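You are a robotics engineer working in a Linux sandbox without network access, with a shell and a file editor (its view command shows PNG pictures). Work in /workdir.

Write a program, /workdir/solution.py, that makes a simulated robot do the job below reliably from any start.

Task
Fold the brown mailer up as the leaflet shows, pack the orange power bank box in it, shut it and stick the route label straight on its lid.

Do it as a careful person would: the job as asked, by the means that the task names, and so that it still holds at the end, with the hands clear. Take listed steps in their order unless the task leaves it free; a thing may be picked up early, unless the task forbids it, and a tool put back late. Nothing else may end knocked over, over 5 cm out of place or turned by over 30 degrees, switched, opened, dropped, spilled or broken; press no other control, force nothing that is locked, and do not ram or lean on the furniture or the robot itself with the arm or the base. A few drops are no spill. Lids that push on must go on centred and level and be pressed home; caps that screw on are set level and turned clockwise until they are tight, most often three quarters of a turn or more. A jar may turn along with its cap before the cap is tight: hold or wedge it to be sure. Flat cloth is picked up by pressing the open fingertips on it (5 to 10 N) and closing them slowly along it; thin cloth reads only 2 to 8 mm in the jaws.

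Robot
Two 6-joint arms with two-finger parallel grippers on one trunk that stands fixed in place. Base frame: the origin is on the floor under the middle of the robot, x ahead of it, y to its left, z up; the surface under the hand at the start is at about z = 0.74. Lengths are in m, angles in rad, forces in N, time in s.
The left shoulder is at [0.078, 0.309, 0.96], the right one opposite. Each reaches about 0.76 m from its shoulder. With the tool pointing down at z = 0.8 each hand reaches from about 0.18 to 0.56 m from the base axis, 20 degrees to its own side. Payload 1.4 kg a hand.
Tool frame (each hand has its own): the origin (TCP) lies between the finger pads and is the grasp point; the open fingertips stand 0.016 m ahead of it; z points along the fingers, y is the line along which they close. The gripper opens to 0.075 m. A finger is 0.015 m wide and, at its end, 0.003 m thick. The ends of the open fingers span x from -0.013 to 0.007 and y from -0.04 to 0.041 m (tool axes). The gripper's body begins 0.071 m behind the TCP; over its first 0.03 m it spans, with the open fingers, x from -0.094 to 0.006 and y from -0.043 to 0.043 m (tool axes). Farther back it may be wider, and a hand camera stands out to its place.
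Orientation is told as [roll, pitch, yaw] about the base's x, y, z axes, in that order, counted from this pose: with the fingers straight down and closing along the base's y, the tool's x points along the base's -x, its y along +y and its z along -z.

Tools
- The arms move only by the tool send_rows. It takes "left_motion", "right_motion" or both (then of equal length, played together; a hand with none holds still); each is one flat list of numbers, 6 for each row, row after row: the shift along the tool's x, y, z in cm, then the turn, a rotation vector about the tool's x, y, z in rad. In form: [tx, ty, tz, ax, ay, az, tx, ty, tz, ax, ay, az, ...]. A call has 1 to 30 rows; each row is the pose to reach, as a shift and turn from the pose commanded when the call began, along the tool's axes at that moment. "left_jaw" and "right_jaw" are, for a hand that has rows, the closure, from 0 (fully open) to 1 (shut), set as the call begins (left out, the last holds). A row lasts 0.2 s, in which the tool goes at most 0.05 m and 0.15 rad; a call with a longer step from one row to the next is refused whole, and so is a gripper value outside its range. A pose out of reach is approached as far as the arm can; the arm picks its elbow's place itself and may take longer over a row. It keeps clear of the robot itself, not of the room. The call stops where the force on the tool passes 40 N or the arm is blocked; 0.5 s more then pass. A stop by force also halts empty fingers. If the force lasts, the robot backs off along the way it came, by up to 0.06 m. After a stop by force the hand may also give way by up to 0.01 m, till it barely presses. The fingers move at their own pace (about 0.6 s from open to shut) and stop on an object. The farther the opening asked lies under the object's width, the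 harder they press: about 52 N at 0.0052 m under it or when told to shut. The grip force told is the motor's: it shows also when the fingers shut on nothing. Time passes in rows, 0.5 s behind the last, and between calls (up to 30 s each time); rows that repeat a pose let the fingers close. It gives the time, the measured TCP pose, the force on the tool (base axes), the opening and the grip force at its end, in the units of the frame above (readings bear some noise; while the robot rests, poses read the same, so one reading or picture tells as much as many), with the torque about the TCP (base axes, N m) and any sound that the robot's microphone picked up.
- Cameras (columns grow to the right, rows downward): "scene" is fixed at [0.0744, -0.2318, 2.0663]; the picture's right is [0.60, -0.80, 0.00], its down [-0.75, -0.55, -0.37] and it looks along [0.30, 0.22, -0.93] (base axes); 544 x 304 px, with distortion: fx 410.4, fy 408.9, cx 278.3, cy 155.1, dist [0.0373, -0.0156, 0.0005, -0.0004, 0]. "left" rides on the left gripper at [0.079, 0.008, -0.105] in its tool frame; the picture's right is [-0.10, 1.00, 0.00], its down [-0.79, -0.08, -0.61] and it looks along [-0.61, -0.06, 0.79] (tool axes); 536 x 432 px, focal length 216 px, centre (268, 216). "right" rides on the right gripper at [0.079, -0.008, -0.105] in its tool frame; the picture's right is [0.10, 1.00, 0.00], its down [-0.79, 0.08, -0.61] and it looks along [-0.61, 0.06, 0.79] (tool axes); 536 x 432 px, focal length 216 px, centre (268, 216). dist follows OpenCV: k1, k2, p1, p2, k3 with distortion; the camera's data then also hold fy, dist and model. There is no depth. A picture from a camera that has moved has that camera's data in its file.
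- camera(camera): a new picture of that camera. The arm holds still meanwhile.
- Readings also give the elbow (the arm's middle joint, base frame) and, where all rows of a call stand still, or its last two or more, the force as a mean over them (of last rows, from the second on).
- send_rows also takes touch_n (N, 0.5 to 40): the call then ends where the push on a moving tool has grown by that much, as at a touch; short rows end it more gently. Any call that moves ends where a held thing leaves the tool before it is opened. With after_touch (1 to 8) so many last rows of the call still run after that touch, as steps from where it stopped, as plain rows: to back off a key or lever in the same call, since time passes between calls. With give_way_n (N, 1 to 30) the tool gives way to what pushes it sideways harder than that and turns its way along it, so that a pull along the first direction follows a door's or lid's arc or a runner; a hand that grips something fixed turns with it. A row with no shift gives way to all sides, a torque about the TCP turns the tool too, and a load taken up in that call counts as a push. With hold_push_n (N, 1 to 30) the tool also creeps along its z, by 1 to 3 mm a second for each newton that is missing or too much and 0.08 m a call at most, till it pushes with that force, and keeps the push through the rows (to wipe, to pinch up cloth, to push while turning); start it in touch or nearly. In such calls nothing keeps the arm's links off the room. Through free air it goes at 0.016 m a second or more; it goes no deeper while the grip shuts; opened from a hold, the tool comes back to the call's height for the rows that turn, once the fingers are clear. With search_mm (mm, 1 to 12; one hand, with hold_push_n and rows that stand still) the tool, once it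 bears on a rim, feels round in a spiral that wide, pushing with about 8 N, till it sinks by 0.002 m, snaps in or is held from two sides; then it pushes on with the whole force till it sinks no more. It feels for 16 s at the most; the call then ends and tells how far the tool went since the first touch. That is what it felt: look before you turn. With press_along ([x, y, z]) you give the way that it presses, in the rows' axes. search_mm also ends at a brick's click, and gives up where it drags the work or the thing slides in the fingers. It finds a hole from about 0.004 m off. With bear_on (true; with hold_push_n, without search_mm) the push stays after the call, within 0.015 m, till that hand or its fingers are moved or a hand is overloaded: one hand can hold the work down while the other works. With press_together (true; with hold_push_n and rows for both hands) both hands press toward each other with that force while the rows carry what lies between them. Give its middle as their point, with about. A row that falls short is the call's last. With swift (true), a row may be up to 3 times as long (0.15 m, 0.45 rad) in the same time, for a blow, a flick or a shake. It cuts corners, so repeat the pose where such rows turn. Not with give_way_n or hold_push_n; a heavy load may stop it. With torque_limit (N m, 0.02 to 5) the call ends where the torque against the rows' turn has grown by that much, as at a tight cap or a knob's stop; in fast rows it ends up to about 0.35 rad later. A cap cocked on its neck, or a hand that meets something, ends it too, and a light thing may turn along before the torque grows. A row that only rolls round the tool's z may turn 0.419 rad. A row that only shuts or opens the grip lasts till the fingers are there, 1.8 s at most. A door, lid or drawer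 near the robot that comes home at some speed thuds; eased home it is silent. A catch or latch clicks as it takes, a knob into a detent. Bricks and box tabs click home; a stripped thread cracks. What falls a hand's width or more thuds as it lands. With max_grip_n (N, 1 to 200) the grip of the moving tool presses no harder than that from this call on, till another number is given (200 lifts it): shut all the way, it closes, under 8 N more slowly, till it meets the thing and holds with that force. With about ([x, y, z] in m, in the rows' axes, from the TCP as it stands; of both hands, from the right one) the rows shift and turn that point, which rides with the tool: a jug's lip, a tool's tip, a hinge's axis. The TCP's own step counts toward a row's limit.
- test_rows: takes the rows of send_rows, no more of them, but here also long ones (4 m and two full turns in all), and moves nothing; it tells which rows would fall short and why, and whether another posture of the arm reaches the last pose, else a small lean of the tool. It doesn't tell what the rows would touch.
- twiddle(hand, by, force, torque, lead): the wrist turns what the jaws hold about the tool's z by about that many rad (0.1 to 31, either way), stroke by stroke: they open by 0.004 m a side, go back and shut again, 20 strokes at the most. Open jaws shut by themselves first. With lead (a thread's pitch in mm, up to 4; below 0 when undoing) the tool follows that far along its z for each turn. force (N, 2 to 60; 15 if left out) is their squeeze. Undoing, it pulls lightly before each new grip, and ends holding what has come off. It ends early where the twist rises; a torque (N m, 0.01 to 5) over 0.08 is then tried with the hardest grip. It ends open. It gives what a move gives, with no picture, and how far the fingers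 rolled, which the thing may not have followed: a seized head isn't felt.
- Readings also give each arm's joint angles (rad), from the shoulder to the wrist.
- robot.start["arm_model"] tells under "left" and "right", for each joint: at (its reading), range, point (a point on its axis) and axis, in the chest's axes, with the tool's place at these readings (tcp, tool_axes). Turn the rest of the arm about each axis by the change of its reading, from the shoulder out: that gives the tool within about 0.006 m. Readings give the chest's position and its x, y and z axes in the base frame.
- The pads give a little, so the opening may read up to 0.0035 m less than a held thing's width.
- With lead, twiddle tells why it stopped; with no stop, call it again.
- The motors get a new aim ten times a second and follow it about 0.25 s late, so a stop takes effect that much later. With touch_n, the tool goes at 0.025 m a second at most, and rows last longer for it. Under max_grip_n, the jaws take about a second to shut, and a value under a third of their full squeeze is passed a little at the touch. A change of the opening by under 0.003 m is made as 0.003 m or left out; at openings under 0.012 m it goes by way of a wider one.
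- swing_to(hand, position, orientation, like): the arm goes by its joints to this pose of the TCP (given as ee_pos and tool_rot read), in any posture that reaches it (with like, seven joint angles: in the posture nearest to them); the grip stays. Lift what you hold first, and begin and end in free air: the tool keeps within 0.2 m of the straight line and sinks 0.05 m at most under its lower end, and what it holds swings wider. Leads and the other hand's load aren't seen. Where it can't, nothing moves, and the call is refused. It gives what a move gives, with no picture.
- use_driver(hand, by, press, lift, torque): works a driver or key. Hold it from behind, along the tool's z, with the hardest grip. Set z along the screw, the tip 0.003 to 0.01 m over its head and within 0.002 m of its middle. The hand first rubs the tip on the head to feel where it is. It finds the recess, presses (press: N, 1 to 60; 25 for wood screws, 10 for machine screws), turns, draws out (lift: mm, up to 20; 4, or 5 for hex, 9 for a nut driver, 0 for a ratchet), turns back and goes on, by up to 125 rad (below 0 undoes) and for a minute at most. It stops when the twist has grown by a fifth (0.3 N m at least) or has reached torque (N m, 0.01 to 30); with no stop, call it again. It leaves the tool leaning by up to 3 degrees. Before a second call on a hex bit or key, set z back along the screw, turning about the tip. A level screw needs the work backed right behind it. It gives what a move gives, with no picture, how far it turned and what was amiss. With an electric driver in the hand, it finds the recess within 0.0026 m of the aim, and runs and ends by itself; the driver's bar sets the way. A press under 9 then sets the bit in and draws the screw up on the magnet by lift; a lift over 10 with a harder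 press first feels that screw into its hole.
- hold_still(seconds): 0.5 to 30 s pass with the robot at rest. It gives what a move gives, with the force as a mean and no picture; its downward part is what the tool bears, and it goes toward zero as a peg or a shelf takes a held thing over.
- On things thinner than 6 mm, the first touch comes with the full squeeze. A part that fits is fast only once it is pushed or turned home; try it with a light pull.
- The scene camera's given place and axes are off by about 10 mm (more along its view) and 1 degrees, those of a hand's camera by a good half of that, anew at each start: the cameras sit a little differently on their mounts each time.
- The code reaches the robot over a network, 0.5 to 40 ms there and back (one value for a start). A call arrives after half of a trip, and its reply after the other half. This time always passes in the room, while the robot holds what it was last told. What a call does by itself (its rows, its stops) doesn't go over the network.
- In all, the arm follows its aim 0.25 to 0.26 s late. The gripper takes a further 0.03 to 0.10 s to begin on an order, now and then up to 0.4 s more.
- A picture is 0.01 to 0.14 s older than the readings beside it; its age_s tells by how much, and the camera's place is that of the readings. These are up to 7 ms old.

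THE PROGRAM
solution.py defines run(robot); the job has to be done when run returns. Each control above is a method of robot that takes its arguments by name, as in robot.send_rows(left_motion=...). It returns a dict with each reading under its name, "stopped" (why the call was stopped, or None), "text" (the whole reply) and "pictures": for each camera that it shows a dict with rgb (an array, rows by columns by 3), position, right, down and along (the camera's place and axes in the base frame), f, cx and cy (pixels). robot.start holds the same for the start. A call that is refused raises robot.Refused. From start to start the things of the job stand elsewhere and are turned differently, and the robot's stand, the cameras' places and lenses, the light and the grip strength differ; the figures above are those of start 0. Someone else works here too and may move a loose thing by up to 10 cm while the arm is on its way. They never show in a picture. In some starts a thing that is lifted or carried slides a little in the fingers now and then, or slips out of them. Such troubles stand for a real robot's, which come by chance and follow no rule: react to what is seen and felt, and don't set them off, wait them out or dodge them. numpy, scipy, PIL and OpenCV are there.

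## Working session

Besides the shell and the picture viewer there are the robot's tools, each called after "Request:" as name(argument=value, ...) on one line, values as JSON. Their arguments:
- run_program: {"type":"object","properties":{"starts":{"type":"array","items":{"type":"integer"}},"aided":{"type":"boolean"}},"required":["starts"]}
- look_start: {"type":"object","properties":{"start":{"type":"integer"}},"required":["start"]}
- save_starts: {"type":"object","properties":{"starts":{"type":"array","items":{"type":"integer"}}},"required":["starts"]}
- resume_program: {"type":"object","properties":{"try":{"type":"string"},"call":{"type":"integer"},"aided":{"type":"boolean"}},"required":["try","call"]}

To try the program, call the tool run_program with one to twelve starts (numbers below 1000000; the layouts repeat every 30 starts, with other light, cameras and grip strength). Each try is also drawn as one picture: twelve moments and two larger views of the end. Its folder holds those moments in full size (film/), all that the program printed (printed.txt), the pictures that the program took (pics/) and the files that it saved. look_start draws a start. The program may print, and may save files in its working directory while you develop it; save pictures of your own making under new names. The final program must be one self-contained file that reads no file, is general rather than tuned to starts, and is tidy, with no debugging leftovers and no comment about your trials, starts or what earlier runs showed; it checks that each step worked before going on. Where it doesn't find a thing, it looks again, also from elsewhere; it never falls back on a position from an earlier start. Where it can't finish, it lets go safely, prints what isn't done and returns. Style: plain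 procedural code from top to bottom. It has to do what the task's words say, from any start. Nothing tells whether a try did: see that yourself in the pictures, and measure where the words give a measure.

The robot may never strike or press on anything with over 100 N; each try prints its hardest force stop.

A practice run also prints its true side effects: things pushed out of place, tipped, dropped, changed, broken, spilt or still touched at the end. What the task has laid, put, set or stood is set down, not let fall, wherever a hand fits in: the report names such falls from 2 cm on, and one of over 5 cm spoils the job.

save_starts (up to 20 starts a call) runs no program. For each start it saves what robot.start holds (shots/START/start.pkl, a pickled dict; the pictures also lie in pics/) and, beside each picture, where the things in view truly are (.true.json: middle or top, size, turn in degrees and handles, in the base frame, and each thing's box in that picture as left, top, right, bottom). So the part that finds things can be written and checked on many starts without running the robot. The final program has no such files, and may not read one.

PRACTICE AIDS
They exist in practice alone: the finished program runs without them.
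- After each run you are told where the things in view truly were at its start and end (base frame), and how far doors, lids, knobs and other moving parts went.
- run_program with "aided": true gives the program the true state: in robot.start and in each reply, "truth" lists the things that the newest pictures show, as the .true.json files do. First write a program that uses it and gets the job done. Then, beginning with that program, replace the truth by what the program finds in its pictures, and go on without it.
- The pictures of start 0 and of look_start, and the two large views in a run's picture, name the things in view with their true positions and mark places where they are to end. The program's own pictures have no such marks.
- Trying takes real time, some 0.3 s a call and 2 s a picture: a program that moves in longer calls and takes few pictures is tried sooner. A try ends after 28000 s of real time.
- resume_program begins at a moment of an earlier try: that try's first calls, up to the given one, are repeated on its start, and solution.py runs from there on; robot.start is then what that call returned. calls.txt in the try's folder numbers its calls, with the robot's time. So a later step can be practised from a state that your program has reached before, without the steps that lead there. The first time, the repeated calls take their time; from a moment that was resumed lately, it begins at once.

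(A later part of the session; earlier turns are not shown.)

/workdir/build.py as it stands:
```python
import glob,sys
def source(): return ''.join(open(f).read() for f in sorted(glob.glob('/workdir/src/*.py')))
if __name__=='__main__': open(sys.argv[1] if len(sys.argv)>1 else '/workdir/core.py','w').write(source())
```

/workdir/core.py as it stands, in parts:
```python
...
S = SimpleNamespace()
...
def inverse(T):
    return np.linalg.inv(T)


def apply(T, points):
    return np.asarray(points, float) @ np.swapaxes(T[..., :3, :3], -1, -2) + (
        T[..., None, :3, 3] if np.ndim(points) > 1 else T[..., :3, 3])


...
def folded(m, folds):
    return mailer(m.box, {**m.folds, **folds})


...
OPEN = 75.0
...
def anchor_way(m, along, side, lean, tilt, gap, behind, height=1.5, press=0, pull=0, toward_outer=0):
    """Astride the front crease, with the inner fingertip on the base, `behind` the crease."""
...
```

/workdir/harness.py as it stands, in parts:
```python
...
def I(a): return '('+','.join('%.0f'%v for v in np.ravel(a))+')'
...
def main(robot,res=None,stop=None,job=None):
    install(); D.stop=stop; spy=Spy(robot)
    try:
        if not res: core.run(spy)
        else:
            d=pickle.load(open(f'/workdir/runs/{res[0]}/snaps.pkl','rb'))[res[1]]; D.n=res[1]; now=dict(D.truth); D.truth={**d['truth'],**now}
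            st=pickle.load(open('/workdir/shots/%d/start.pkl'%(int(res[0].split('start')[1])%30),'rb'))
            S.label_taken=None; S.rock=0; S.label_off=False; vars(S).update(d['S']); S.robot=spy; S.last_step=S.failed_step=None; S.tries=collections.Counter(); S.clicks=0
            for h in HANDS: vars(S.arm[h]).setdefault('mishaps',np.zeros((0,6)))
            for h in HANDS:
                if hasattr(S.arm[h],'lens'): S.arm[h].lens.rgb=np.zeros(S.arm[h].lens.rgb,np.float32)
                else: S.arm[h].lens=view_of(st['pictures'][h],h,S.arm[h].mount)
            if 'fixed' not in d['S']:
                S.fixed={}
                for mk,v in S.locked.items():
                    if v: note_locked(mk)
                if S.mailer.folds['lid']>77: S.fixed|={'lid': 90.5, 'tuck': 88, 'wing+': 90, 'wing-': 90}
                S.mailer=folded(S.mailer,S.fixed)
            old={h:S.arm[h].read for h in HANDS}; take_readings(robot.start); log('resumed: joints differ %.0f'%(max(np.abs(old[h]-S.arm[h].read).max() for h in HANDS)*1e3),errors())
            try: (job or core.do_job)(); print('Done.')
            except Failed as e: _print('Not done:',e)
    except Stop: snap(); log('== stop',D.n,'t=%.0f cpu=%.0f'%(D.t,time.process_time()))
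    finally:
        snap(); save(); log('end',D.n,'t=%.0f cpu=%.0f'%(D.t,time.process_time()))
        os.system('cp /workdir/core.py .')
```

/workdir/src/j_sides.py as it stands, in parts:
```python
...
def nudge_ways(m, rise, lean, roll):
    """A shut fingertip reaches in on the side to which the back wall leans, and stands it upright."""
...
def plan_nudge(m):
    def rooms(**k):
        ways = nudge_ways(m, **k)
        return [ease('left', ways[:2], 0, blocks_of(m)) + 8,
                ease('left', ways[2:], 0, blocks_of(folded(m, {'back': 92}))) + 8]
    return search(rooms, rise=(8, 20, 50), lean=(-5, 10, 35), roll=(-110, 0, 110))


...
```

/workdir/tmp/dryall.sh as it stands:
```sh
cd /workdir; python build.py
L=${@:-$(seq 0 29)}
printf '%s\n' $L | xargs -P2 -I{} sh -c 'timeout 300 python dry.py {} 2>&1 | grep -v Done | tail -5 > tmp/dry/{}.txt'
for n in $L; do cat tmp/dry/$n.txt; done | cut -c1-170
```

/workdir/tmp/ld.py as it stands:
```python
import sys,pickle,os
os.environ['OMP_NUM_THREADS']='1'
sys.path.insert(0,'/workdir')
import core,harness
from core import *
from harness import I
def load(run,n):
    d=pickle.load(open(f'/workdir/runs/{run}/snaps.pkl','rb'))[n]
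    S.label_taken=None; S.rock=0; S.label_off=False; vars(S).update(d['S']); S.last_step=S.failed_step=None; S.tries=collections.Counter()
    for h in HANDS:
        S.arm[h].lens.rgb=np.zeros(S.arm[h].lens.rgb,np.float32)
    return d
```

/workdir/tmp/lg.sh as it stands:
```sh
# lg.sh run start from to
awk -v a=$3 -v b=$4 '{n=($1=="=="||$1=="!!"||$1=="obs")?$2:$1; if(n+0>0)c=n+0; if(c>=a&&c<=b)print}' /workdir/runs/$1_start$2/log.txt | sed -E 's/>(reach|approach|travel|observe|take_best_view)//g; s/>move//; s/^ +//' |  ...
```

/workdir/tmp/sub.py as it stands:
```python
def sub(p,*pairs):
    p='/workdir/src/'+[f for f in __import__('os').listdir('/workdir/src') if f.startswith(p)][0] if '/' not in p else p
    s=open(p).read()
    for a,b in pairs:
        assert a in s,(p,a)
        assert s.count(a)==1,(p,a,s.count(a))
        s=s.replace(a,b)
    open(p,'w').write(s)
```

```bash
cd /workdir && python build.py && bash tmp/lg.sh 100 138 96 285 150 | grep -v "with_both\|take_stock\|approach" | sed 's/fold_walls:[0-9]*>//' | awk '!/^[0-9]+ pinch_front>wait *$/' | head -130
```

```text
obs 96 sr err(-2,-1,0) fr0/-0
== 96 pinch_front at (470,-62,64) t=167 cpu=22
plan 25 along=-28 side=-1 lean=8
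97 pinch_front>land r(-29,-80,36)e(2,-0,1)g75/0 
obs 99 sr err(-0,-0,0) fr0/-0
100 pinch_front>land r(-31,-76,7)e(-2,-2,-2)g75/0 
101 pinch_front>land>settle r(-27,-80,8)e(3,0,-1)g75/0 
102 pinch_front>land>settle r(-30,-76,4)e(-3,-1,-5)g75/0 
103 pinch_front>land r(-28,-75,0)e(-2,1,-1)g75/0 L1:13 
104 pinch_front r(-28,-79,-0)e(-0,0,-2)g64/9 box(0,2,-0)
105 pinch_front r(-29,-73,18)e(-1,0,-2)g61/0 fr=7
107 pinch_front r(-23,-83,85)e(5,3,9)g75/0 
108 pinch_front r(-101,-90,58)e(-2,-1,-4)g75/0 
obs 110 sr err(-0,-0,-0) fr7/7
== 110 pinch_front at (467,-59,64) t=190 cpu=24
plan 25 along=-28 side=-1 lean=7
111 pinch_front>land r(-24,-74,40)e(-1,5,0)g75/0 
obs 113 sr err(1,0,-0) fr7/6
114 pinch_front>land r(-30,-73,8)e(-4,-0,-1)g75/0 
115 pinch_front>land>settle r(-24,-78,10)e(3,3,0)g75/0 
116 pinch_front>land>settle r(-28,-75,7)e(-2,0,-3)g75/0 
117 pinch_front>land r(-26,-77,-1)e(-2,1,-3)g75/0 F(4,3,22) L1:12 box(-0,3,-1)
118 pinch_front r(-25,-81,0)e(-0,1,-2)g64/10 box(-0,2,0)
119 pinch_front r(-24,-72,17)e(-2,3,-4)g62/4 fr=34
120 pinch_front>wait fr=12
121 pinch_front r(-17,-85,87)e(8,6,10)g75/0 
122 pinch_front r(-99,-93,61)e(-2,-2,-4)g75/0 
obs 124 sr err(0,-1,0) fr12/12
== 124 pinch_front at (463,-57,63) t=214 cpu=25
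plan 25 along=-28 side=-1 lean=7
125 pinch_front>land r(-24,-75,44)e(-1,4,0)g75/0 
obs 127 sr err(1,0,0) fr12/12
128 pinch_front>land r(-28,-72,9)e(-5,1,-1)g75/0 fr=8
129 pinch_front>land>settle r(-27,-76,8)e(-1,1,-3)g75/0 
130 pinch_front>land>settle r(-25,-78,11)e(2,2,1)g75/0 
131 pinch_front>land r(-29,-73,1)e(-7,1,-2)g75/0 L1:12 box(-0,3,0)
132 pinch_front r(-30,-83,4)e(-1,-3,1)g66/0 fr=11 box(0,4,0) stopped in row 2 (right hand): the force on the tool passed its limit at 
!! 132 pinch_front went wrong: stopped in row 2 (right hand): the force on the tool passed its limit at 40 N (the readings are from after the stop); t
obs 142 slr err(-1,0,-1) fr11/10
obs 148 sl err(-0,-0,-1) fr11/10
== 148 pinch_front at (457,-54,62) t=253 cpu=29
plan 25 along=-28 side=-1 lean=4
149 pinch_front>land r(-24,-70,41)e(-4,8,-1)g75/0 
obs 152 slr err(0,0,-1) fr11/10
153 pinch_front>land r(-28,-67,10)e(-9,5,-0)g75/0 fr=9
154 pinch_front>land>settle r(-26,-68,8)e(-2,4,-3)g75/0 box(-1,-4,1)
155 pinch_front>land>settle r(-27,-70,11)e(-2,3,1)g75/0 
156 pinch_front>land r(-27,-71,0)e(-1,1,-3)g75/0 L1:12 fr=-0
157 pinch_front r(-28,-71,1)e(-0,-0,-2)g62/2 
158 pinch_front r(-26,-64,18)e(-1,3,-3)g61/0 fr=8
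160 pinch_front r(-20,-74,86)e(6,6,8)g75/0 
161 pinch_front r(-102,-82,64)e(-2,-2,-3)g75/0 
obs 164 slr err(-0,-0,-0) fr8/7
== 164 pinch_front at (459,-57,64) t=278 cpu=30
plan 25 along=-28 side=-1 lean=4
165 pinch_front>land r(-25,-74,40)e(-1,5,0)g75/0 
obs 168 slr err(0,0,-0) fr8/6
169 pinch_front>land r(-29,-70,9)e(-6,2,-1)g75/0 
170 pinch_front>land>settle r(-30,-73,7)e(-4,0,-3)g75/0 fr=6 tilt2
171 pinch_front>land>settle r(-25,-77,14)e(1,3,5)g75/0 fr=8
172 pinch_front>land r(-28,-75,-0)e(-2,1,-2)g75/0 F(6,4,22) L1:12 
173 pinch_front r(-28,-80,0)e(-0,1,-2)g64/9 box(0,4,-0)
174 pinch_front r(-27,-73,17)e(-0,2,-3)g62/0 fr=40
176 pinch_front r(-21,-84,86)e(8,5,9)g75/0 fr=18
177 pinch_front r(-101,-89,64)e(-2,-1,-2)g75/0 
obs 180 slr err(-1,-1,-0) fr18/17
== 180 pinch_front at (457,-56,64) t=303 cpu=31
plan 25 along=-28 side=-1 lean=4
181 pinch_front>land r(-28,-77,48)e(0,1,1)g75/0 
obs 184 slr err(0,-0,-0) fr18/17
185 pinch_front>land r(-30,-75,8)e(-3,-1,-2)g75/0 
186 pinch_front>land>settle r(-28,-77,8)e(-0,-0,-2)g75/0 
187 pinch_front>land>settle r(-29,-77,8)e(-1,-1,-3)g75/0 
188 pinch_front>land r(-32,-73,0)e(-5,-1,-3)g75/1 L1:12 
189 pinch_front r(-32,-80,3)e(-1,-4,0)g62/2 fr=20 box(0,2,-0) stopped in row 2 (right hand): the force on the tool passed its limit at
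!! 189 pinch_front went wrong: stopped in row 2 (right hand): the force on the tool passed its limit at 40 N (the readings are from after the stop); t
obs 199 slr err(-1,-1,-0) fr20/19
obs 205 sl err(-1,-1,-0) fr20/19
== 205 pinch_front at (453,-55,64) t=339 cpu=35
plan 25 along=-28 side=-1 lean=12
206 pinch_front>land r(-24,-76,49)e(1,6,1)g75/0 
obs 209 slr err(-1,-0,-0) fr20/19
210 pinch_front>land r(-27,-71,12)e(-5,4,2)g75/0 fr=13 tilt3
211 pinch_front>land>settle r(-28,-73,9)e(0,4,-1)g75/0 box(-0,-1,2) tilt5
212 pinch_front>land>settle r(-26,-73,12)e(1,4,2)g75/0 tilt3
213 pinch_front>land r(-25,-74,2)e(3,5,-1)g75/0 L1:12 fr=0
214 pinch_front r(-26,-73,2)e(2,3,-1)g62/1 
215 pinch_front r(-23,-64,18)e(0,7,-3)g61/0 L3:12 fr=8
217 pinch_front r(-22,-76,87)e(8,5,10)g75/0 
218 pinch_front r(-48,-103,72)e(1,-2,1)g75/0 
obs 221 slr err(-1,1,-0) fr8/7
== 221 pinch_front at (455,-56,65) t=362 cpu=37
plan 25 along=-28 side=-1 lean=13
222 pinch_front>land r(-29,-78,41)e(2,-1,0)g75/0 
obs 225 slr err(-0,1,0) fr8/7
226 pinch_front>land r(-33,-74,9)e(-4,-3,-1)g75/0 
227 pinch_front>land>settle r(-26,-77,10)e(1,1,0)g75/0 
228 pinch_front>land>settle r(-24,-79,11)e(4,2,1)g75/0 
229 pinch_front>land r(-27,-76,1)e(-1,2,-1)g75/0 L1:12 
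230 pinch_front r(-29,-79,1)e(-1,0,-2)g62/3 box(-0,3,-1)
231 pinch_front r(-28,-72,18)e(-2,1,-2)g61/0 L3:11 fr=12
233 pinch_front r(-21,-85,89)e(8,5,12)g75/0 
234 pinch_front r(-102,-89,63)e(-2,-1,-3)g75/0 
obs 237 slr err(-1,-1,-0) fr12/11
== 237 pinch_front at (451,-54,65) t=385 cpu=38
plan 25 along=-28 side=-1 lean=12
238 pinch_front>land r(-28,-76,45)e(-1,2,1)g75/0 
obs 241 slr err(-0,0,-0) fr12/11
242 pinch_front>land r(-32,-74,8)e(-5,-2,-3)g75/0 box(0,2,-0)
243 pinch_front>land>settle r(-25,-81,11)e(4,2,1)g75/0 
244 pinch_front>land>settle r(-29,-77,9)e(-0,-0,-1)g75/0 
245 pinch_front>land r(-28,-75,2)e(-2,1,-1)g75/0 L1:12 
246 pinch_front r(-28,-79,2)e(0,1,-1)g63/5 box(0,2,-0)
247 pinch_front r(-27,-71,19)e(-1,2,-2)g62/0 L3:10 fr=38
248 pinch_front>wait fr=14
249 pinch_front r(-20,-83,86)e(7,4,8)g75/0 
250 pinch_front r(-100,-89,66)e(-2,-1,-2)g75/0 
obs 253 slr err(-1,-0,0) fr14/13
== 253 pinch_front at (447,-53,64) t=409 cpu=39
plan 25 along=-28 side=-1 lean=12
254 pinch_front>land r(-26,-77,46)e(1,2,1)g75/0 
obs 257 slr err(0,1,0) fr14/13
258 pinch_front>land r(-30,-74,8)e(-3,-1,-2)g75/0 
259 pinch_front>land>settle r(-27,-78,10)e(2,-0,-0)g75/0 
260 pinch_front>land>settle r(-25,-80,12)e(4,1,1)g75/0 
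261 pinch_front>land r(-27,-75,2)e(-1,1,-1)g75/0 F(5,3,22) L1:12 
262 pinch_front r(-27,-78,2)e(1,1,-1)g63/6 box(-0,3,-1)
263 pinch_front r(-26,-70,19)e(-1,2,-3)g62/0 fr=41
265 pinch_front r(-22,-83,87)e(7,4,9)g75/0 fr=19
266 pinch_front r(-102,-87,64)e(-3,-1,-4)g75/0 
```

```bash
cd /workdir && PYTHONPATH=tmp python - <<'E'
from sub import sub
sub('h_',('''    steps = (35 + 0.6 * m.folds['front'], 0, 0), (9, 0, 0), (-3, 0, 0), (1.5, press, 0.2 * (tilt < 0))
    return [anchor_way(m, **k, tilt=tilt, gap=OPEN, behind=11.8, height=height, press=force, toward_outer=share)
            for height, force, share in steps]
''','''    steps = (7, 35 + 0.6 * m.folds['front'], 0, 0), (8, 9, 0, 0), (9.5, -3, 0, 0), (10, 1.5, press, 0.2 * (tilt < 0))
    return [anchor_way(m, **k, tilt=tilt, gap=OPEN, behind=behind, height=height, press=force, toward_outer=share)
            for behind, height, force, share in steps]
'''))
E
python build.py; cat dry.py | head -80
```

```text
"""dev only: the whole job against a robot that does as told"""
import sys,os,pickle,json,traceback
os.environ['OMP_NUM_THREADS']='1'
import harness,core
from harness import *
ROOMS=pickle.load(open('/workdir/tmp/rooms.pkl','rb'))
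CAL=pickle.load(open('/workdir/tmp/cals.pkl','rb')); SEED=int(os.environ.get('SEED',0))
class Mock:
    class Refused(Exception): pass
    def __init__(s,n):
        st=pickle.load(open(f'/workdir/shots/{n}/start.pkl','rb')); st['text']=''
        s.start=st; s.r=dict(st); s.t=0; s.seen={0}; s.gap={h:75 for h in HANDS}; s.last=False
        s.T={h:pose(np.array(st[h+'_ee_pos'])*1e3,Rotation.from_euler('xyz',st[h+'_tool_rot']).as_matrix()@DOWN) for h in HANDS}
    def warn(s,t):
        l=where()
        if l not in s.seen: s.seen.add(l); print('  !',D.n+1,l,t)
    def set(s,h,T):
        s.T[h]=T; q=motor_angles(h,T); o=OTHER[h]
        if joint_margin(q)<-.006: s.warn(f'range {h} {np.round(q,2).tolist()}'); return
        b,t=stance(h,q,q,s.gap[h]); qo=motor_angles(o,s.T[o]); g=gap_to_trunk(t); d=gap_to_balls(t,stance(o,qo,qo,s.gap[o])[1]); e=gap_to_blocks(b,obstacles())
        if g<9 or d<9 or e<-3: s.warn(f'{h} trunk {g:.0f} hands {d:.0f} things {e:.0f}')
        if s.last: T=told_pose(h,S.arm[h].aim); q=S.arm[h].aim
        s.r[h+'_ee_pos']=list(T[:3,3]/1e3); s.r[h+'_tool_rot']=list(Rotation.from_matrix(T[:3,:3]@DOWN).as_euler('xyz')); s.r[h+'_joint angles']=list(np.insert(q,2,0))
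        s.r[h+'_finger_gap']=s.gap[h]/1e3
    def swing_to(s,hand,position,orientation,like=None): s.set(hand,pose(np.array(position)*1e3,Rotation.from_euler('xyz',orientation).as_matrix()@DOWN)); return s.out(2)
    def out(s,t): s.t+=t; s.r['t']=s.t; return dict(s.r)
    def send_rows(s,**k):
        T0=dict(s.T); R={h:np.reshape(k[h+'_motion'],(-1,6)) for h in HANDS if h+'_motion' in k}; n=len(next(iter(R.values()))); w=where()
        assert all(np.isfinite(r).all() for r in R.values()),w
        for h in R:
            if h+'_jaw' in k: s.gap[h]=max((1-k[h+'_jaw'])*75,0 if 'grasp' not in w else 49 if 'bank' in w else 9 if 'seize_side' in w else 2)
        s.r['text']='heard: click' if 'roll_side' in w else ''
        for i in range(n):
            s.last=i==n-1
            for h in R: s.set(h,T0[h]@pose(R[h][i,:3]*10,from_rotvec(R[h][i,3:])))
        return s.out(n*.2+.5)
    def hold_still(s,seconds): return s.out(seconds)
def dry(n):
    r=ROOMS[n]; os.makedirs(f'/workdir/tmp/dry/{n}',exist_ok=True); os.chdir(f'/workdir/tmp/dry/{n}'); open('log.txt','w')
    def calibrate():
        for h in HANDS: park(h)
        for h in HANDS: S.arm[h].foot,S.arm[h].zero=CAL[(n+SEED)%len(CAL)][h]; take_readings(m.r); restart_from_readings(h,S.arm[h].command)
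        S.table=r['table']; S.edges=GRID[S.table].min(0)[:2],GRID[S.table].max(0)[:2]
        S.things=dict(leaflet=(r['leaflet']@LEAFLET_AT,LEAFLET),feeder=(r['label']@FEEDER_AT,FEEDER),bank=(r['bank'],BANK)); S.mailer=mailer(r['box'],FLAT)
    def observe(folds=None,shift=2.5,eyes=(),guesses=()):
        folds=dict(folds or {}); folds.update({'lid':(90,14)} if folds.get('lid',(0,))[0]==72 else {}); m=S.mailer=folded(S.mailer,{k:a for k,(a,_) in folds.items()}|S.fixed); doubts={k:d for k,(_,d) in folds.items() if k not in S.fixed}
        if eyes and max(doubts.values(),default=0)>4: take_best_view(eyes,m,doubts)
    core.calibrate=calibrate; core.check_arrival=lambda h,m:None; core.observe=observe; core.look=lambda c:None; core.find_bank=lambda v,T=None:r['bank'] if T is None else T; core.find_label=lambda v,T,s:T
    m=Mock(n); main(m)
    print(n,' '.join(''.join(w[:2] for w in l.split()[2].split('_'))+(l.split()[3] if '(' in l.split()[3] else '') for l in open('log.txt') if l.startswith('==') and 'carry' in l or 'shove' in l and l.startswith('==')),'low:',[l.split()[1] for l in open('log.txt') if l.startswith('    plan') and int(l.split()[1])<8],'t=%.0f calls=%d cpu=%.0f mb=%.0f'%(m.t,D.n,time.process_time(),__import__('resource').getrusage(0).ru_maxrss/1e3))
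if __name__=='__main__': dry(int(sys.argv[1]))
```

```bash
cd /workdir && sed -i 's/core.check_arrival=lambda h,m:None;/core.lag_of=lambda h:0;/' dry.py && sed -i "s/            for h in HANDS: vars(S.arm\[h\]).setdefault('mishaps',np.zeros((0,6)))/            for h in HANDS: vars(S.arm[h]).setdefault('mishaps',np.zeros((0,6))); vars(S.arm[h]).setdefault('parking',np.array([-.9,.05,1.74,1.36,1.57,-.36]))/" harness.py && bash tmp/dryall.sh 1 7 && cat > tmp/t_nudge.py <<'E'
import sys; sys.path.insert(0,'/workdir/tmp')
from ld import *
d=load('100_start145',369)
for back in (119,112,102,80):
    m=folded(S.mailer,{'back':back,'back ear-':-5 if back>90 else 88,'lid':-24})
    p=plan_nudge(m); print(back,p.room,p.options,[I(apply(inverse(m.box),w.p)) for w in nudge_ways(m,**p.options)])
E
python tmp/t_nudge.py; cat solution.py
```

```text
  ! 319 label_lid:2918>take_label>move right trunk 132 hands 416 things -9
338 The label lies 0 mm and 0 degrees off its place.
1 cabyfr(410,60,0) cabyfr(410,60,0) cabyfr(410,20,-85) cabysi(410,200,-92) cabysi(425,130,-82) low: [] t=725 calls=343 cpu=47 mb=347
  ! 295 label_lid:2918>take_label>move right trunk 132 hands 385 things -7
314 The label lies 0 mm and 0 degrees off its place.
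7 cabyfr(410,60,0) cabyfr(410,40,-85) cabysi(410,220,-92) cabysi(425,130,-82) low: [] t=692 calls=319 cpu=54 mb=347
119 7.670131588810124 {'rise': np.float64(22.446736323201588), 'lean': np.float64(13.956895637646738), 'roll': np.float64(-7.664006758032684)} ['(-125,11,29)', '(-68,14,31)', '(-68,53,46)']
112 15.536686442328772 {'rise': np.float64(26.53489425713575), 'lean': np.float64(25.397949732950526), 'roll': np.float64(110.0)} ['(-125,15,34)', '(-68,18,36)', '(-68,53,46)']
102 19.199762478342404 {'rise': np.float64(50.0), 'lean': np.float64(28.938226905321358), 'roll': np.float64(70.39499195712037)} ['(-125,21,40)', '(-68,25,41)', '(-68,53,46)']
80 21.693746353097907 {'rise': np.float64(20.65167724523273), 'lean': np.float64(15.698205790999033), 'roll': np.float64(-14.713417080328966)} ['(-125,81,41)', '(-68,77,42)', '(-68,55,46)']
import sys
sys.path.insert(0,'/workdir')
import harness
def run(robot): harness.main(robot)
```

Request:
run_program(starts=[147,108,186,103,163,500009,145,138], aided=true)

```text
start 147: the program ran to its end; ended at 437 s after 234 calls; force stops 0; side effects: none; picture: runs/105_start147/film.png
truly, at the start (base frame, m): brown mailer middle [0.426, 0.0, 0.741], turned 72.0 degrees; orange power bank box middle [0.462, 0.384, 0.755], turned -85.0 degrees; brown mailer inside top [0.422, 0.002, 0.743], turned 72.0 degrees; route label middle [0.364, -0.382, 0.815], turned -121.0 degrees; brown mailer right back ear middle [0.384, 0.127, 0.741], turned to 0.0 degrees (shut 90.0, open 0.0); brown mailer right lid wing middle [0.304, 0.144, 0.741], turned to 0.0 degrees (shut 90.0, open 0.0); brown mailer right wall top middle [0.473, 0.144, 0.741], turned to -0.0 degrees (shut 90.0, open 0.0); brown mailer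 right inner wall middle [0.483, 0.174, 0.741], turned to -0.0 degrees (shut 90.0, open 0.0); brown mailer right outer wall middle [0.462, 0.112, 0.741], turned to -0.0 degrees (shut 90.0, open 0.0); brown mailer lid middle [0.273, 0.051, 0.741], turned to -0.0 degrees (shut 90.0, open 0.0); brown mailer back wall middle [0.348, 0.026, 0.741], turned to -0.0 degrees (shut 90.0, open 0.0); brown mailer left lid wing middle [0.242, -0.043, 0.741], turned to 0.0 degrees (shut 90.0, open 0.0); brown mailer left back ear middle [0.316, -0.077, 0.741], turned to 0.0 degrees (shut 90.0, open 0.0); brown mailer tuck flap middle [0.201, 0.074, 0.741], turned to -0.0 degrees (shut 90.0, open 0.0); brown mailer left wall top middle [0.378, -0.143, 0.741], turned to -0.0 degrees (shut 90.0, open 0.0); brown mailer right front ear middle [0.535, 0.078, 0.741], turned to -0.0 degrees (shut 90.0, open 0.0)
truly, at the end (base frame, m): brown mailer middle [0.426, 0.0, 0.741], turned 72.0 degrees; orange power bank box middle [0.462, 0.384, 0.755], turned -85.0 degrees; brown mailer inside top [0.422, 0.002, 0.743], turned 72.0 degrees; route label middle [0.364, -0.382, 0.815], turned -121.0 degrees; label feeder middle [0.403, -0.406, 0.777], turned -121.0 degrees; brown mailer left inner wall middle [0.368, -0.173, 0.741], turned to -0.0 degrees (shut 90.0, open 0.0)
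truly, parts that move: brown mailer right back ear turns from 90 (shut) to 0 (open) degrees: 0 at the start, 0 to 0 on the way, 0 at the end; brown mailer right lid wing turns from 90 (shut) to 0 (open) degrees: 0 at the start, 0 to 0 on the way, 0 at the end; brown mailer right wall top turns from 90 (shut) to 0 (open) degrees: -0 at the start, -0 to -0 on the way, -0 at the end; brown mailer right inner wall turns from 90 (shut) to 0 (open) degrees: -0 at the start, -0 to -0 on the way, -0 at the end; brown mailer right outer wall turns from 90 (shut) to 0 (open) degrees: -0 at the start, -0 to -0 on the way, -0 at the end; brown mailer lid turns from 90 (shut) to 0 (open) degrees: -0 at the start, -0 to -0 on the way, -0 at the end; brown mailer back wall turns from 90 (shut) to 0 (open) degrees: -0 at the start, -0 to -0 on the way, -0 at the end; brown mailer left lid wing turns from 90 (shut) to 0 (open) degrees: 0 at the start, 0 to 0 on the way, 0 at the end
84 Measuring up went wrong: the blank was moved
157 Measuring up went wrong: the blank was moved
230 Measuring up went wrong: the blank was moved
230 Not done: the arms could not be calibrated

start 108: the program ran to its end; ended at 1109 s after 624 calls; force stops 0; side effects: none; picture: runs/105_start108/film.png
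truly, at the start (base frame, m): brown mailer middle [0.509, -0.08, 0.741], turned 78.0 degrees; orange power bank box middle [0.498, 0.252, 0.755], turned -160.0 degrees; brown mailer inside top [0.505, -0.079, 0.743], turned 78.0 degrees; route label middle [0.529, -0.36, 0.815], turned -112.0 degrees; label feeder middle [0.572, -0.377, 0.777], turned -112.0 degrees; brown mailer left inner wall middle [0.472, -0.259, 0.741], turned to -0.0 degrees (shut 90.0, open 0.0); brown mailer left wall top middle [0.479, -0.228, 0.741], turned to -0.0 degrees (shut 90.0, open 0.0); brown mailer left back ear middle [0.409, -0.169, 0.741], turned to 0.0 degrees (shut 90.0, open 0.0)
truly, at the end (base frame, m): route label middle [0.434, 0.103, 0.8], turned -83.0 degrees; label feeder middle [0.572, -0.377, 0.777], turned -112.0 degrees
truly, parts that move: brown mailer left inner wall turns from 90 (shut) to 0 (open) degrees: -0 at the start, -0 to 109.7 on the way, 96.9 at the end; brown mailer left wall top turns from 90 (shut) to 0 (open) degrees: -0 at the start, -0 to 99.6 on the way, 82.4 at the end; brown mailer left back ear turns from 90 (shut) to 0 (open) degrees: 0 at the start, -78.2 to 154.8 on the way, 89.5 at the end; brown mailer left lid wing turns from 90 (shut) to 0 (open) degrees: 0 at the start, 0 to 155.9 on the way, 91.2 at the end; brown mailer right inner wall turns from 90 (shut) to 0 (open) degrees: -0 at the start, -0 to 109.6 on the way, 98.9 at the end; brown mailer right lid wing turns from 90 (shut) to 0 (open) degrees: 0 at the start, 0 to 152.2 on the way, 89.5 at the end; brown mailer right wall top turns from 90 (shut) to 0 (open) degrees: -0 at the start, -0 to 99.5 on the way, 80.3 at the end; brown mailer right back ear turns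 from 90 (shut) to 0 (open) degrees: 0 at the start, -78.2 to 165.2 on the way, 89.5 at the end
618 The label lies 6 mm and 1 degrees off its place.
618 Done.

start 186: the program ran to its end; ended at 1009 s after 570 calls; force stops 0; side effects: none; picture: runs/105_start186/film.png
truly, at the start (base frame, m): brown mailer middle [0.453, -0.021, 0.741], turned -33.0 degrees; orange power bank box middle [0.399, 0.316, 0.755], turned -50.0 degrees; brown mailer inside top [0.455, -0.017, 0.743], turned -33.0 degrees; route label middle [0.505, -0.451, 0.815], turned -62.0 degrees; brown mailer left inner wall middle [0.299, 0.079, 0.741], turned to -0.0 degrees (shut 90.0, open 0.0); brown mailer left wall top middle [0.326, 0.061, 0.741], turned to -0.0 degrees (shut 90.0, open 0.0); brown mailer left outer wall middle [0.354, 0.043, 0.741], turned to -0.0 degrees (shut 90.0, open 0.0); brown mailer left front ear middle [0.319, -0.029, 0.741], turned to -0.0 degrees (shut 90.0, open 0.0); brown mailer front wall middle [0.409, -0.088, 0.741], turned to 0.0 degrees (shut 90.0, open 0.0); brown mailer left back ear middle [0.406, 0.104, 0.741], turned to 0.0 degrees (shut 90.0, open 0.0); brown mailer right front ear middle [0.499, -0.146, 0.741], turned to -0.0 degrees (shut 90.0, open 0.0); brown mailer left lid wing middle [0.457, 0.168, 0.741], turned to 0.0 degrees (shut 90.0, open 0.0); brown mailer back wall middle [0.497, 0.047, 0.741], turned to -0.0 degrees (shut 90.0, open 0.0); brown mailer right outer wall middle [0.552, -0.085, 0.741], turned to -0.0 degrees (shut 90.0, open 0.0); brown mailer right wall top middle [0.579, -0.103, 0.741], turned to -0.0 degrees (shut 90.0, open 0.0); brown mailer right inner wall middle [0.606, -0.12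, 0.741], turned to -0.0 degrees (shut 90.0, open 0.0)
truly, at the end (base frame, m): route label middle [0.437, 0.103, 0.8], turned -83.0 degrees; label feeder middle [0.546, -0.43, 0.777], turned -62.0 degrees
truly, parts that move: brown mailer left inner wall turns from 90 (shut) to 0 (open) degrees: -0 at the start, -0 to 109.6 on the way, 97.2 at the end; brown mailer left wall top turns from 90 (shut) to 0 (open) degrees: -0 at the start, -0.1 to 99.4 on the way, 82.1 at the end; brown mailer left outer wall turns from 90 (shut) to 0 (open) degrees: -0 at the start, -0.1 to 90.4 on the way, 89.6 at the end; brown mailer left front ear turns from 90 (shut) to 0 (open) degrees: -0 at the start, -6.7 to 162.4 on the way, 89.4 at the end; brown mailer front wall turns from 90 (shut) to 0 (open) degrees: 0 at the start, 0 to 139.5 on the way, 89.1 at the end; brown mailer left back ear turns from 90 (shut) to 0 (open) degrees: 0 at the start, -76.3 to 161 on the way, 89.5 at the end; brown mailer right front ear turns from 90 (shut) to 0 (open) degrees: -0 at the start, -6.7 to 159.6 on the way, 89.5 at the end; brown mailer left lid wing turns from 90 (shut) to 0 (open) degrees: 0 at the start, 0 to 155.3 on the way, 90.6 at the end
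565 The label lies 5 mm and 1 degrees off its place.
565 Done.

start 103: the program ran to its end; ended at 491 s after 247 calls; force stops 0; side effects: none; picture: runs/105_start103/film.png
truly, at the start (base frame, m): brown mailer middle [0.493, -0.025, 0.741], turned -123.0 degrees; orange power bank box middle [0.423, 0.179, 0.755], turned 1.0 degrees; brown mailer inside top [0.496, -0.027, 0.743], turned -123.0 degrees; route label middle [0.41, -0.364, 0.815], turned -126.0 degrees; brown mailer right inner wall middle [0.393, -0.178, 0.741], turned to -0.0 degrees (shut 90.0, open 0.0); brown mailer right wall top middle [0.411, -0.151, 0.741], turned to -0.0 degrees (shut 90.0, open 0.0); brown mailer right outer wall middle [0.429, -0.124, 0.741], turned to -0.0 degrees (shut 90.0, open 0.0); brown mailer right front ear middle [0.368, -0.071, 0.741], turned to -0.0 degrees (shut 90.0, open 0.0); brown mailer right back ear middle [0.501, -0.158, 0.741], turned to 0.0 degrees (shut 90.0, open 0.0); brown mailer front wall middle [0.425, 0.019, 0.741], turned to 0.0 degrees (shut 90.0, open 0.0); label feeder middle [0.447, -0.391, 0.777], turned -126.0 degrees; brown mailer left front ear middle [0.485, 0.109, 0.741], turned to -0.0 degrees (shut 90.0, open 0.0); brown mailer right lid wing middle [0.574, -0.195, 0.741], turned to 0.0 degrees (shut 90.0, open 0.0); brown mailer back wall middle [0.561, -0.069, 0.741], turned to -0.0 degrees (shut 90.0, open 0.0); brown mailer left outer wall middle [0.557, 0.074, 0.741], turned to -0.0 degrees (shut 90.0, open 0.0); brown mailer left wall top middle [0.575, 0.102, 0.741], turned to -0.0 degrees (shut 90.0, open 0.0)
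truly, at the end (base frame, m): brown mailer middle [0.493, -0.025, 0.741], turned -123.0 degrees; orange power bank box middle [0.458, 0.213, 0.765], turned -6.0 degrees; brown mailer inside top [0.496, -0.027, 0.743], turned -123.0 degrees; route label middle [0.41, -0.364, 0.815], turned -126.0 degrees; label feeder middle [0.447, -0.391, 0.777], turned -126.0 degrees; brown mailer right inner wall middle [0.393, -0.178, 0.741], turned to -0.0 degrees (shut 90.0, open 0.0)
truly, parts that move: brown mailer right inner wall turns from 90 (shut) to 0 (open) degrees: -0 at the start, -0 to -0 on the way, -0 at the end; brown mailer right wall top turns from 90 (shut) to 0 (open) degrees: -0 at the start, -0 to -0 on the way, -0 at the end; brown mailer right outer wall turns from 90 (shut) to 0 (open) degrees: -0 at the start, -0 to -0 on the way, -0 at the end; brown mailer right front ear turns from 90 (shut) to 0 (open) degrees: -0 at the start, -0 to -0 on the way, -0 at the end; brown mailer right back ear turns from 90 (shut) to 0 (open) degrees: 0 at the start, 0 to 0 on the way, 0 at the end; brown mailer front wall turns from 90 (shut) to 0 (open) degrees: 0 at the start, 0 to 0 on the way, 0 at the end; brown mailer left front ear turns from 90 (shut) to 0 (open) degrees: -0 at the start, -0 to -0 on the way, -0 at the end; brown mailer right lid wing turns from 90 (shut) to 0 (open) degrees: 0 at the start, 0 to 0 on the way, 0 at the end
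87 park_bank went wrong: the left hand got no proper grip
116 park_bank went wrong: the power bank box is not where it was
149 park_bank went wrong: the power bank box is not where it was
181 park_bank went wrong: the power bank box is not where it was
211 park_bank went wrong: the power bank box is not where it was
242 Not done: the power bank box is in the way

start 163: the program ran to its end; ended at 988 s after 562 calls; force stops 0; side effects: none; picture: runs/105_start163/film.png
truly, at the start (base frame, m): brown mailer middle [0.493, -0.025, 0.741], turned -123.0 degrees; orange power bank box middle [0.423, 0.179, 0.755], turned 1.0 degrees; brown mailer inside top [0.496, -0.027, 0.743], turned -123.0 degrees; route label middle [0.41, -0.364, 0.815], turned -126.0 degrees; label feeder middle [0.447, -0.391, 0.777], turned -126.0 degrees; brown mailer right inner wall middle [0.393, -0.178, 0.741], turned to -0.0 degrees (shut 90.0, open 0.0); brown mailer left front ear middle [0.485, 0.109, 0.741], turned to -0.0 degrees (shut 90.0, open 0.0)
truly, at the end (base frame, m): route label middle [0.425, 0.106, 0.8], turned -84.0 degrees; label feeder middle [0.447, -0.391, 0.777], turned -126.0 degrees; brown mailer left wall top middle [0.411, 0.214, 0.801], turned to 82.2 degrees (shut 90.0, open 0.0); brown mailer left front ear middle [0.382, 0.21, 0.77], turned to 89.4 degrees (shut 90.0, open 0.0); brown mailer left outer wall middle [0.411, 0.217, 0.771], turned to 89.6 degrees (shut 90.0, open 0.0); brown mailer left inner wall middle [0.412, 0.21, 0.773], turned to 97.0 degrees (shut 90.0, open 0.0); brown mailer left lid wing middle [0.414, 0.206, 0.777], turned to 89.9 degrees (shut 90.0, open 0.0)
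truly, parts that move: brown mailer right inner wall turns from 90 (shut) to 0 (open) degrees: -0 at the start, -0 to 109.5 on the way, 98.9 at the end; brown mailer left front ear turns from 90 (shut) to 0 (open) degrees: -0 at the start, -8.2 to 157.5 on the way, 89.4 at the end; brown mailer left inner wall turns from 90 (shut) to 0 (open) degrees: -0 at the start, -0 to 110.2 on the way, 97 at the end; brown mailer left wall top turns from 90 (shut) to 0 (open) degrees: -0 at the start, -0 to 99.4 on the way, 82.2 at the end; brown mailer left outer wall turns from 90 (shut) to 0 (open) degrees: -0 at the start, -0.1 to 90.4 on the way, 89.6 at the end; brown mailer front wall turns from 90 (shut) to 0 (open) degrees: 0 at the start, 0 to 140.4 on the way, 89.2 at the end; brown mailer left back ear turns from 90 (shut) to 0 (open) degrees: 0 at the start, -77.8 to 154 on the way, 89.5 at the end; brown mailer back wall turns from 90 (shut) to 0 (open) degrees: -0 at the start, -0.1 to 160.8 on the way, 91.2 at the end
557 The label lies 5 mm and 1 degrees off its place.
557 Done.

start 500009: the program ran to its end; ended at 1059 s after 610 calls; force stops 1, the hardest at 40 N; side effects: none; picture: runs/105_start500009/film.png
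truly, at the start (base frame, m): brown mailer middle [0.466, -0.051, 0.741], turned -11.0 degrees; orange power bank box middle [0.327, 0.24, 0.755], turned -163.0 degrees; brown mailer inside top [0.467, -0.047, 0.743], turned -11.0 degrees; route label middle [0.404, -0.318, 0.815], turned -113.0 degrees; brown mailer left inner wall middle [0.287, -0.016, 0.741], turned to -0.0 degrees (shut 90.0, open 0.0); brown mailer left wall top middle [0.318, -0.022, 0.741], turned to -0.0 degrees (shut 90.0, open 0.0); brown mailer left back ear middle [0.376, 0.048, 0.741], turned to 0.0 degrees (shut 90.0, open 0.0); brown mailer left outer wall middle [0.35, -0.028, 0.741], turned to -0.0 degrees (shut 90.0, open 0.0); brown mailer left front ear middle [0.345, -0.108, 0.741], turned to -0.0 degrees (shut 90.0, open 0.0); brown mailer left lid wing middle [0.4, 0.126, 0.741], turned to 0.0 degrees (shut 90.0, open 0.0); brown mailer front wall middle [0.45, -0.13, 0.741], turned to 0.0 degrees (shut 90.0, open 0.0); brown mailer back wall middle [0.482, 0.029, 0.741], turned to -0.0 degrees (shut 90.0, open 0.0); label feeder middle [0.446, -0.336, 0.777], turned -113.0 degrees; brown mailer lid middle [0.497, 0.106, 0.741], turned to -0.0 degrees (shut 90.0, open 0.0); brown mailer tuck flap middle [0.512, 0.181, 0.741], turned to -0.0 degrees (shut 90.0, open 0.0); brown mailer right front ear middle [0.556, -0.15, 0.741], turned to -0.0 degrees (shut 90.0, open 0.0)
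truly, at the end (base frame, m): route label middle [0.434, 0.102, 0.8], turned -81.0 degrees; brown mailer left wall top middle [0.418, 0.209, 0.801], turned to 81.6 degrees (shut 90.0, open 0.0); brown mailer left outer wall middle [0.418, 0.213, 0.771], turned to 89.6 degrees (shut 90.0, open 0.0); brown mailer left inner wall middle [0.419, 0.206, 0.773], turned to 97.6 degrees (shut 90.0, open 0.0); brown mailer left lid wing middle [0.421, 0.2, 0.777], turned to 93.9 degrees (shut 90.0, open 0.0)
truly, parts that move: brown mailer left inner wall turns from 90 (shut) to 0 (open) degrees: -0 at the start, -0 to 110.2 on the way, 97.6 at the end; brown mailer left wall top turns from 90 (shut) to 0 (open) degrees: -0 at the start, -0 to 99.5 on the way, 81.6 at the end; brown mailer left back ear turns from 90 (shut) to 0 (open) degrees: 0 at the start, -78.7 to 157.7 on the way, 89.5 at the end; brown mailer left outer wall turns from 90 (shut) to 0 (open) degrees: -0 at the start, -0 to 90.4 on the way, 89.6 at the end; brown mailer left front ear turns from 90 (shut) to 0 (open) degrees: -0 at the start, -8.6 to 163.8 on the way, 89.4 at the end; brown mailer left lid wing turns from 90 (shut) to 0 (open) degrees: 0 at the start, 0 to 158.7 on the way, 93.9 at the end; brown mailer front wall turns from 90 (shut) to 0 (open) degrees: 0 at the start, 0 to 140.6 on the way, 89.2 at the end; brown mailer back wall turns from 90 (shut) to 0 (open) degrees: -0 at the start, -0.1 to 161.2 on the way, 91.2 at the end
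133 carry_by_front went wrong: stopped in row 1 (right hand): the force on the tool passed its limit at 40 N (the readings are from after the stop); the commanded pose is now the measured one
605 The label lies 3 mm and 0 degrees off its place.
605 Done.

start 145: the program ran to its end; ended at 1113 s after 664 calls; force stops 1, the hardest at 40 N; side effects: none; picture: runs/105_start145/film.png
truly, at the start (base frame, m): brown mailer middle [0.483, 0.208, 0.741], turned -135.0 degrees; orange power bank box middle [0.386, 0.421, 0.755], turned 137.0 degrees; brown mailer inside top [0.486, 0.205, 0.743], turned -135.0 degrees; route label middle [0.504, -0.318, 0.815], turned -55.0 degrees; label feeder middle [0.542, -0.292, 0.777], turned -55.0 degrees; brown mailer front wall middle [0.426, 0.265, 0.741], turned to 0.0 degrees (shut 90.0, open 0.0); brown mailer left front ear middle [0.504, 0.34, 0.741], turned to -0.0 degrees (shut 90.0, open 0.0); brown mailer right front ear middle [0.351, 0.189, 0.741], turned to -0.0 degrees (shut 90.0, open 0.0)
truly, at the end (base frame, m): route label middle [0.429, 0.105, 0.8], turned -81.0 degrees; brown mailer left wall top middle [0.415, 0.211, 0.801], turned to 81.0 degrees (shut 90.0, open 0.0); brown mailer left front ear middle [0.386, 0.207, 0.77], turned to 89.4 degrees (shut 90.0, open 0.0); brown mailer left outer wall middle [0.415, 0.214, 0.771], turned to 89.6 degrees (shut 90.0, open 0.0); brown mailer left inner wall middle [0.416, 0.207, 0.773], turned to 98.2 degrees (shut 90.0, open 0.0); brown mailer left lid wing middle [0.418, 0.201, 0.777], turned to 94.3 degrees (shut 90.0, open 0.0)
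truly, parts that move: brown mailer front wall turns from 90 (shut) to 0 (open) degrees: 0 at the start, 0 to 140.4 on the way, 89.2 at the end; brown mailer left front ear turns from 90 (shut) to 0 (open) degrees: -0 at the start, -8.1 to 158 on the way, 89.4 at the end; brown mailer right front ear turns from 90 (shut) to 0 (open) degrees: -0 at the start, -8.1 to 164.7 on the way, 89.5 at the end; brown mailer left outer wall turns from 90 (shut) to 0 (open) degrees: -0 at the start, -0.1 to 90.4 on the way, 89.6 at the end; brown mailer left wall top turns from 90 (shut) to 0 (open) degrees: -0 at the start, -0.1 to 99.6 on the way, 81 at the end; brown mailer left inner wall turns from 90 (shut) to 0 (open) degrees: -0 at the start, -0.1 to 109.9 on the way, 98.2 at the end; brown mailer right outer wall turns from 90 (shut) to 0 (open) degrees: -0 at the start, -0 to 90.5 on the way, 89.6 at the end; brown mailer left back ear turns from 90 (shut) to 0 (open) degrees: 0 at the start, -78.7 to 158.5 on the way, 89.5 at the end
147 carry_by_front went wrong: stopped in row 1 (left hand): the force on the tool passed its limit at 40 N (the readings are from after the stop); the commanded pose is now the measured one
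659 The label lies 3 mm and 2 degrees off its place.
659 Done.

start 138: the program ran to its end; ended at 1058 s after 613 calls; force stops 0; side effects: none; picture: runs/105_start138/film.png
truly, at the start (base frame, m): brown mailer middle [0.509, -0.08, 0.741], turned 78.0 degrees; orange power bank box middle [0.498, 0.252, 0.755], turned -160.0 degrees; brown mailer inside top [0.505, -0.079, 0.743], turned 78.0 degrees; route label middle [0.529, -0.36, 0.815], turned -112.0 degrees; label feeder middle [0.572, -0.377, 0.777], turned -112.0 degrees; brown mailer left inner wall middle [0.472, -0.259, 0.741], turned to -0.0 degrees (shut 90.0, open 0.0); brown mailer left wall top middle [0.479, -0.228, 0.741], turned to -0.0 degrees (shut 90.0, open 0.0); brown mailer left back ear middle [0.409, -0.169, 0.741], turned to 0.0 degrees (shut 90.0, open 0.0)
truly, at the end (base frame, m): route label middle [0.446, 0.081, 0.8], turned -92.0 degrees; label feeder middle [0.572, -0.377, 0.777], turned -112.0 degrees; brown mailer left wall top middle [0.447, 0.19, 0.801], turned to 81.4 degrees (shut 90.0, open 0.0)
truly, parts that move: brown mailer left inner wall turns from 90 (shut) to 0 (open) degrees: -0 at the start, -0 to 108.2 on the way, 97.8 at the end; brown mailer left wall top turns from 90 (shut) to 0 (open) degrees: -0 at the start, -0 to 99.5 on the way, 81.4 at the end; brown mailer left back ear turns from 90 (shut) to 0 (open) degrees: 0 at the start, -78.9 to 158.9 on the way, 89.5 at the end; brown mailer left lid wing turns from 90 (shut) to 0 (open) degrees: 0 at the start, 0 to 157.5 on the way, 93.3 at the end; brown mailer right inner wall turns from 90 (shut) to 0 (open) degrees: -0 at the start, -0 to 110 on the way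, 98.3 at the end; brown mailer right wall top turns from 90 (shut) to 0 (open) degrees: -0 at the start, -0 to 99.2 on the way, 80.9 at the end; brown mailer right back ear turns from 90 (shut) to 0 (open) degrees: 0 at the start, -78.9 to 154.4 on the way, 89.5 at the end; brown mailer right outer wall turns from 90 (shut) to 0 (open) degrees: -0 at the start, -0 to 90.5 on the way, 89.6 at the end
608 The label lies 3 mm and 2 degrees off its place.
608 Done.
```

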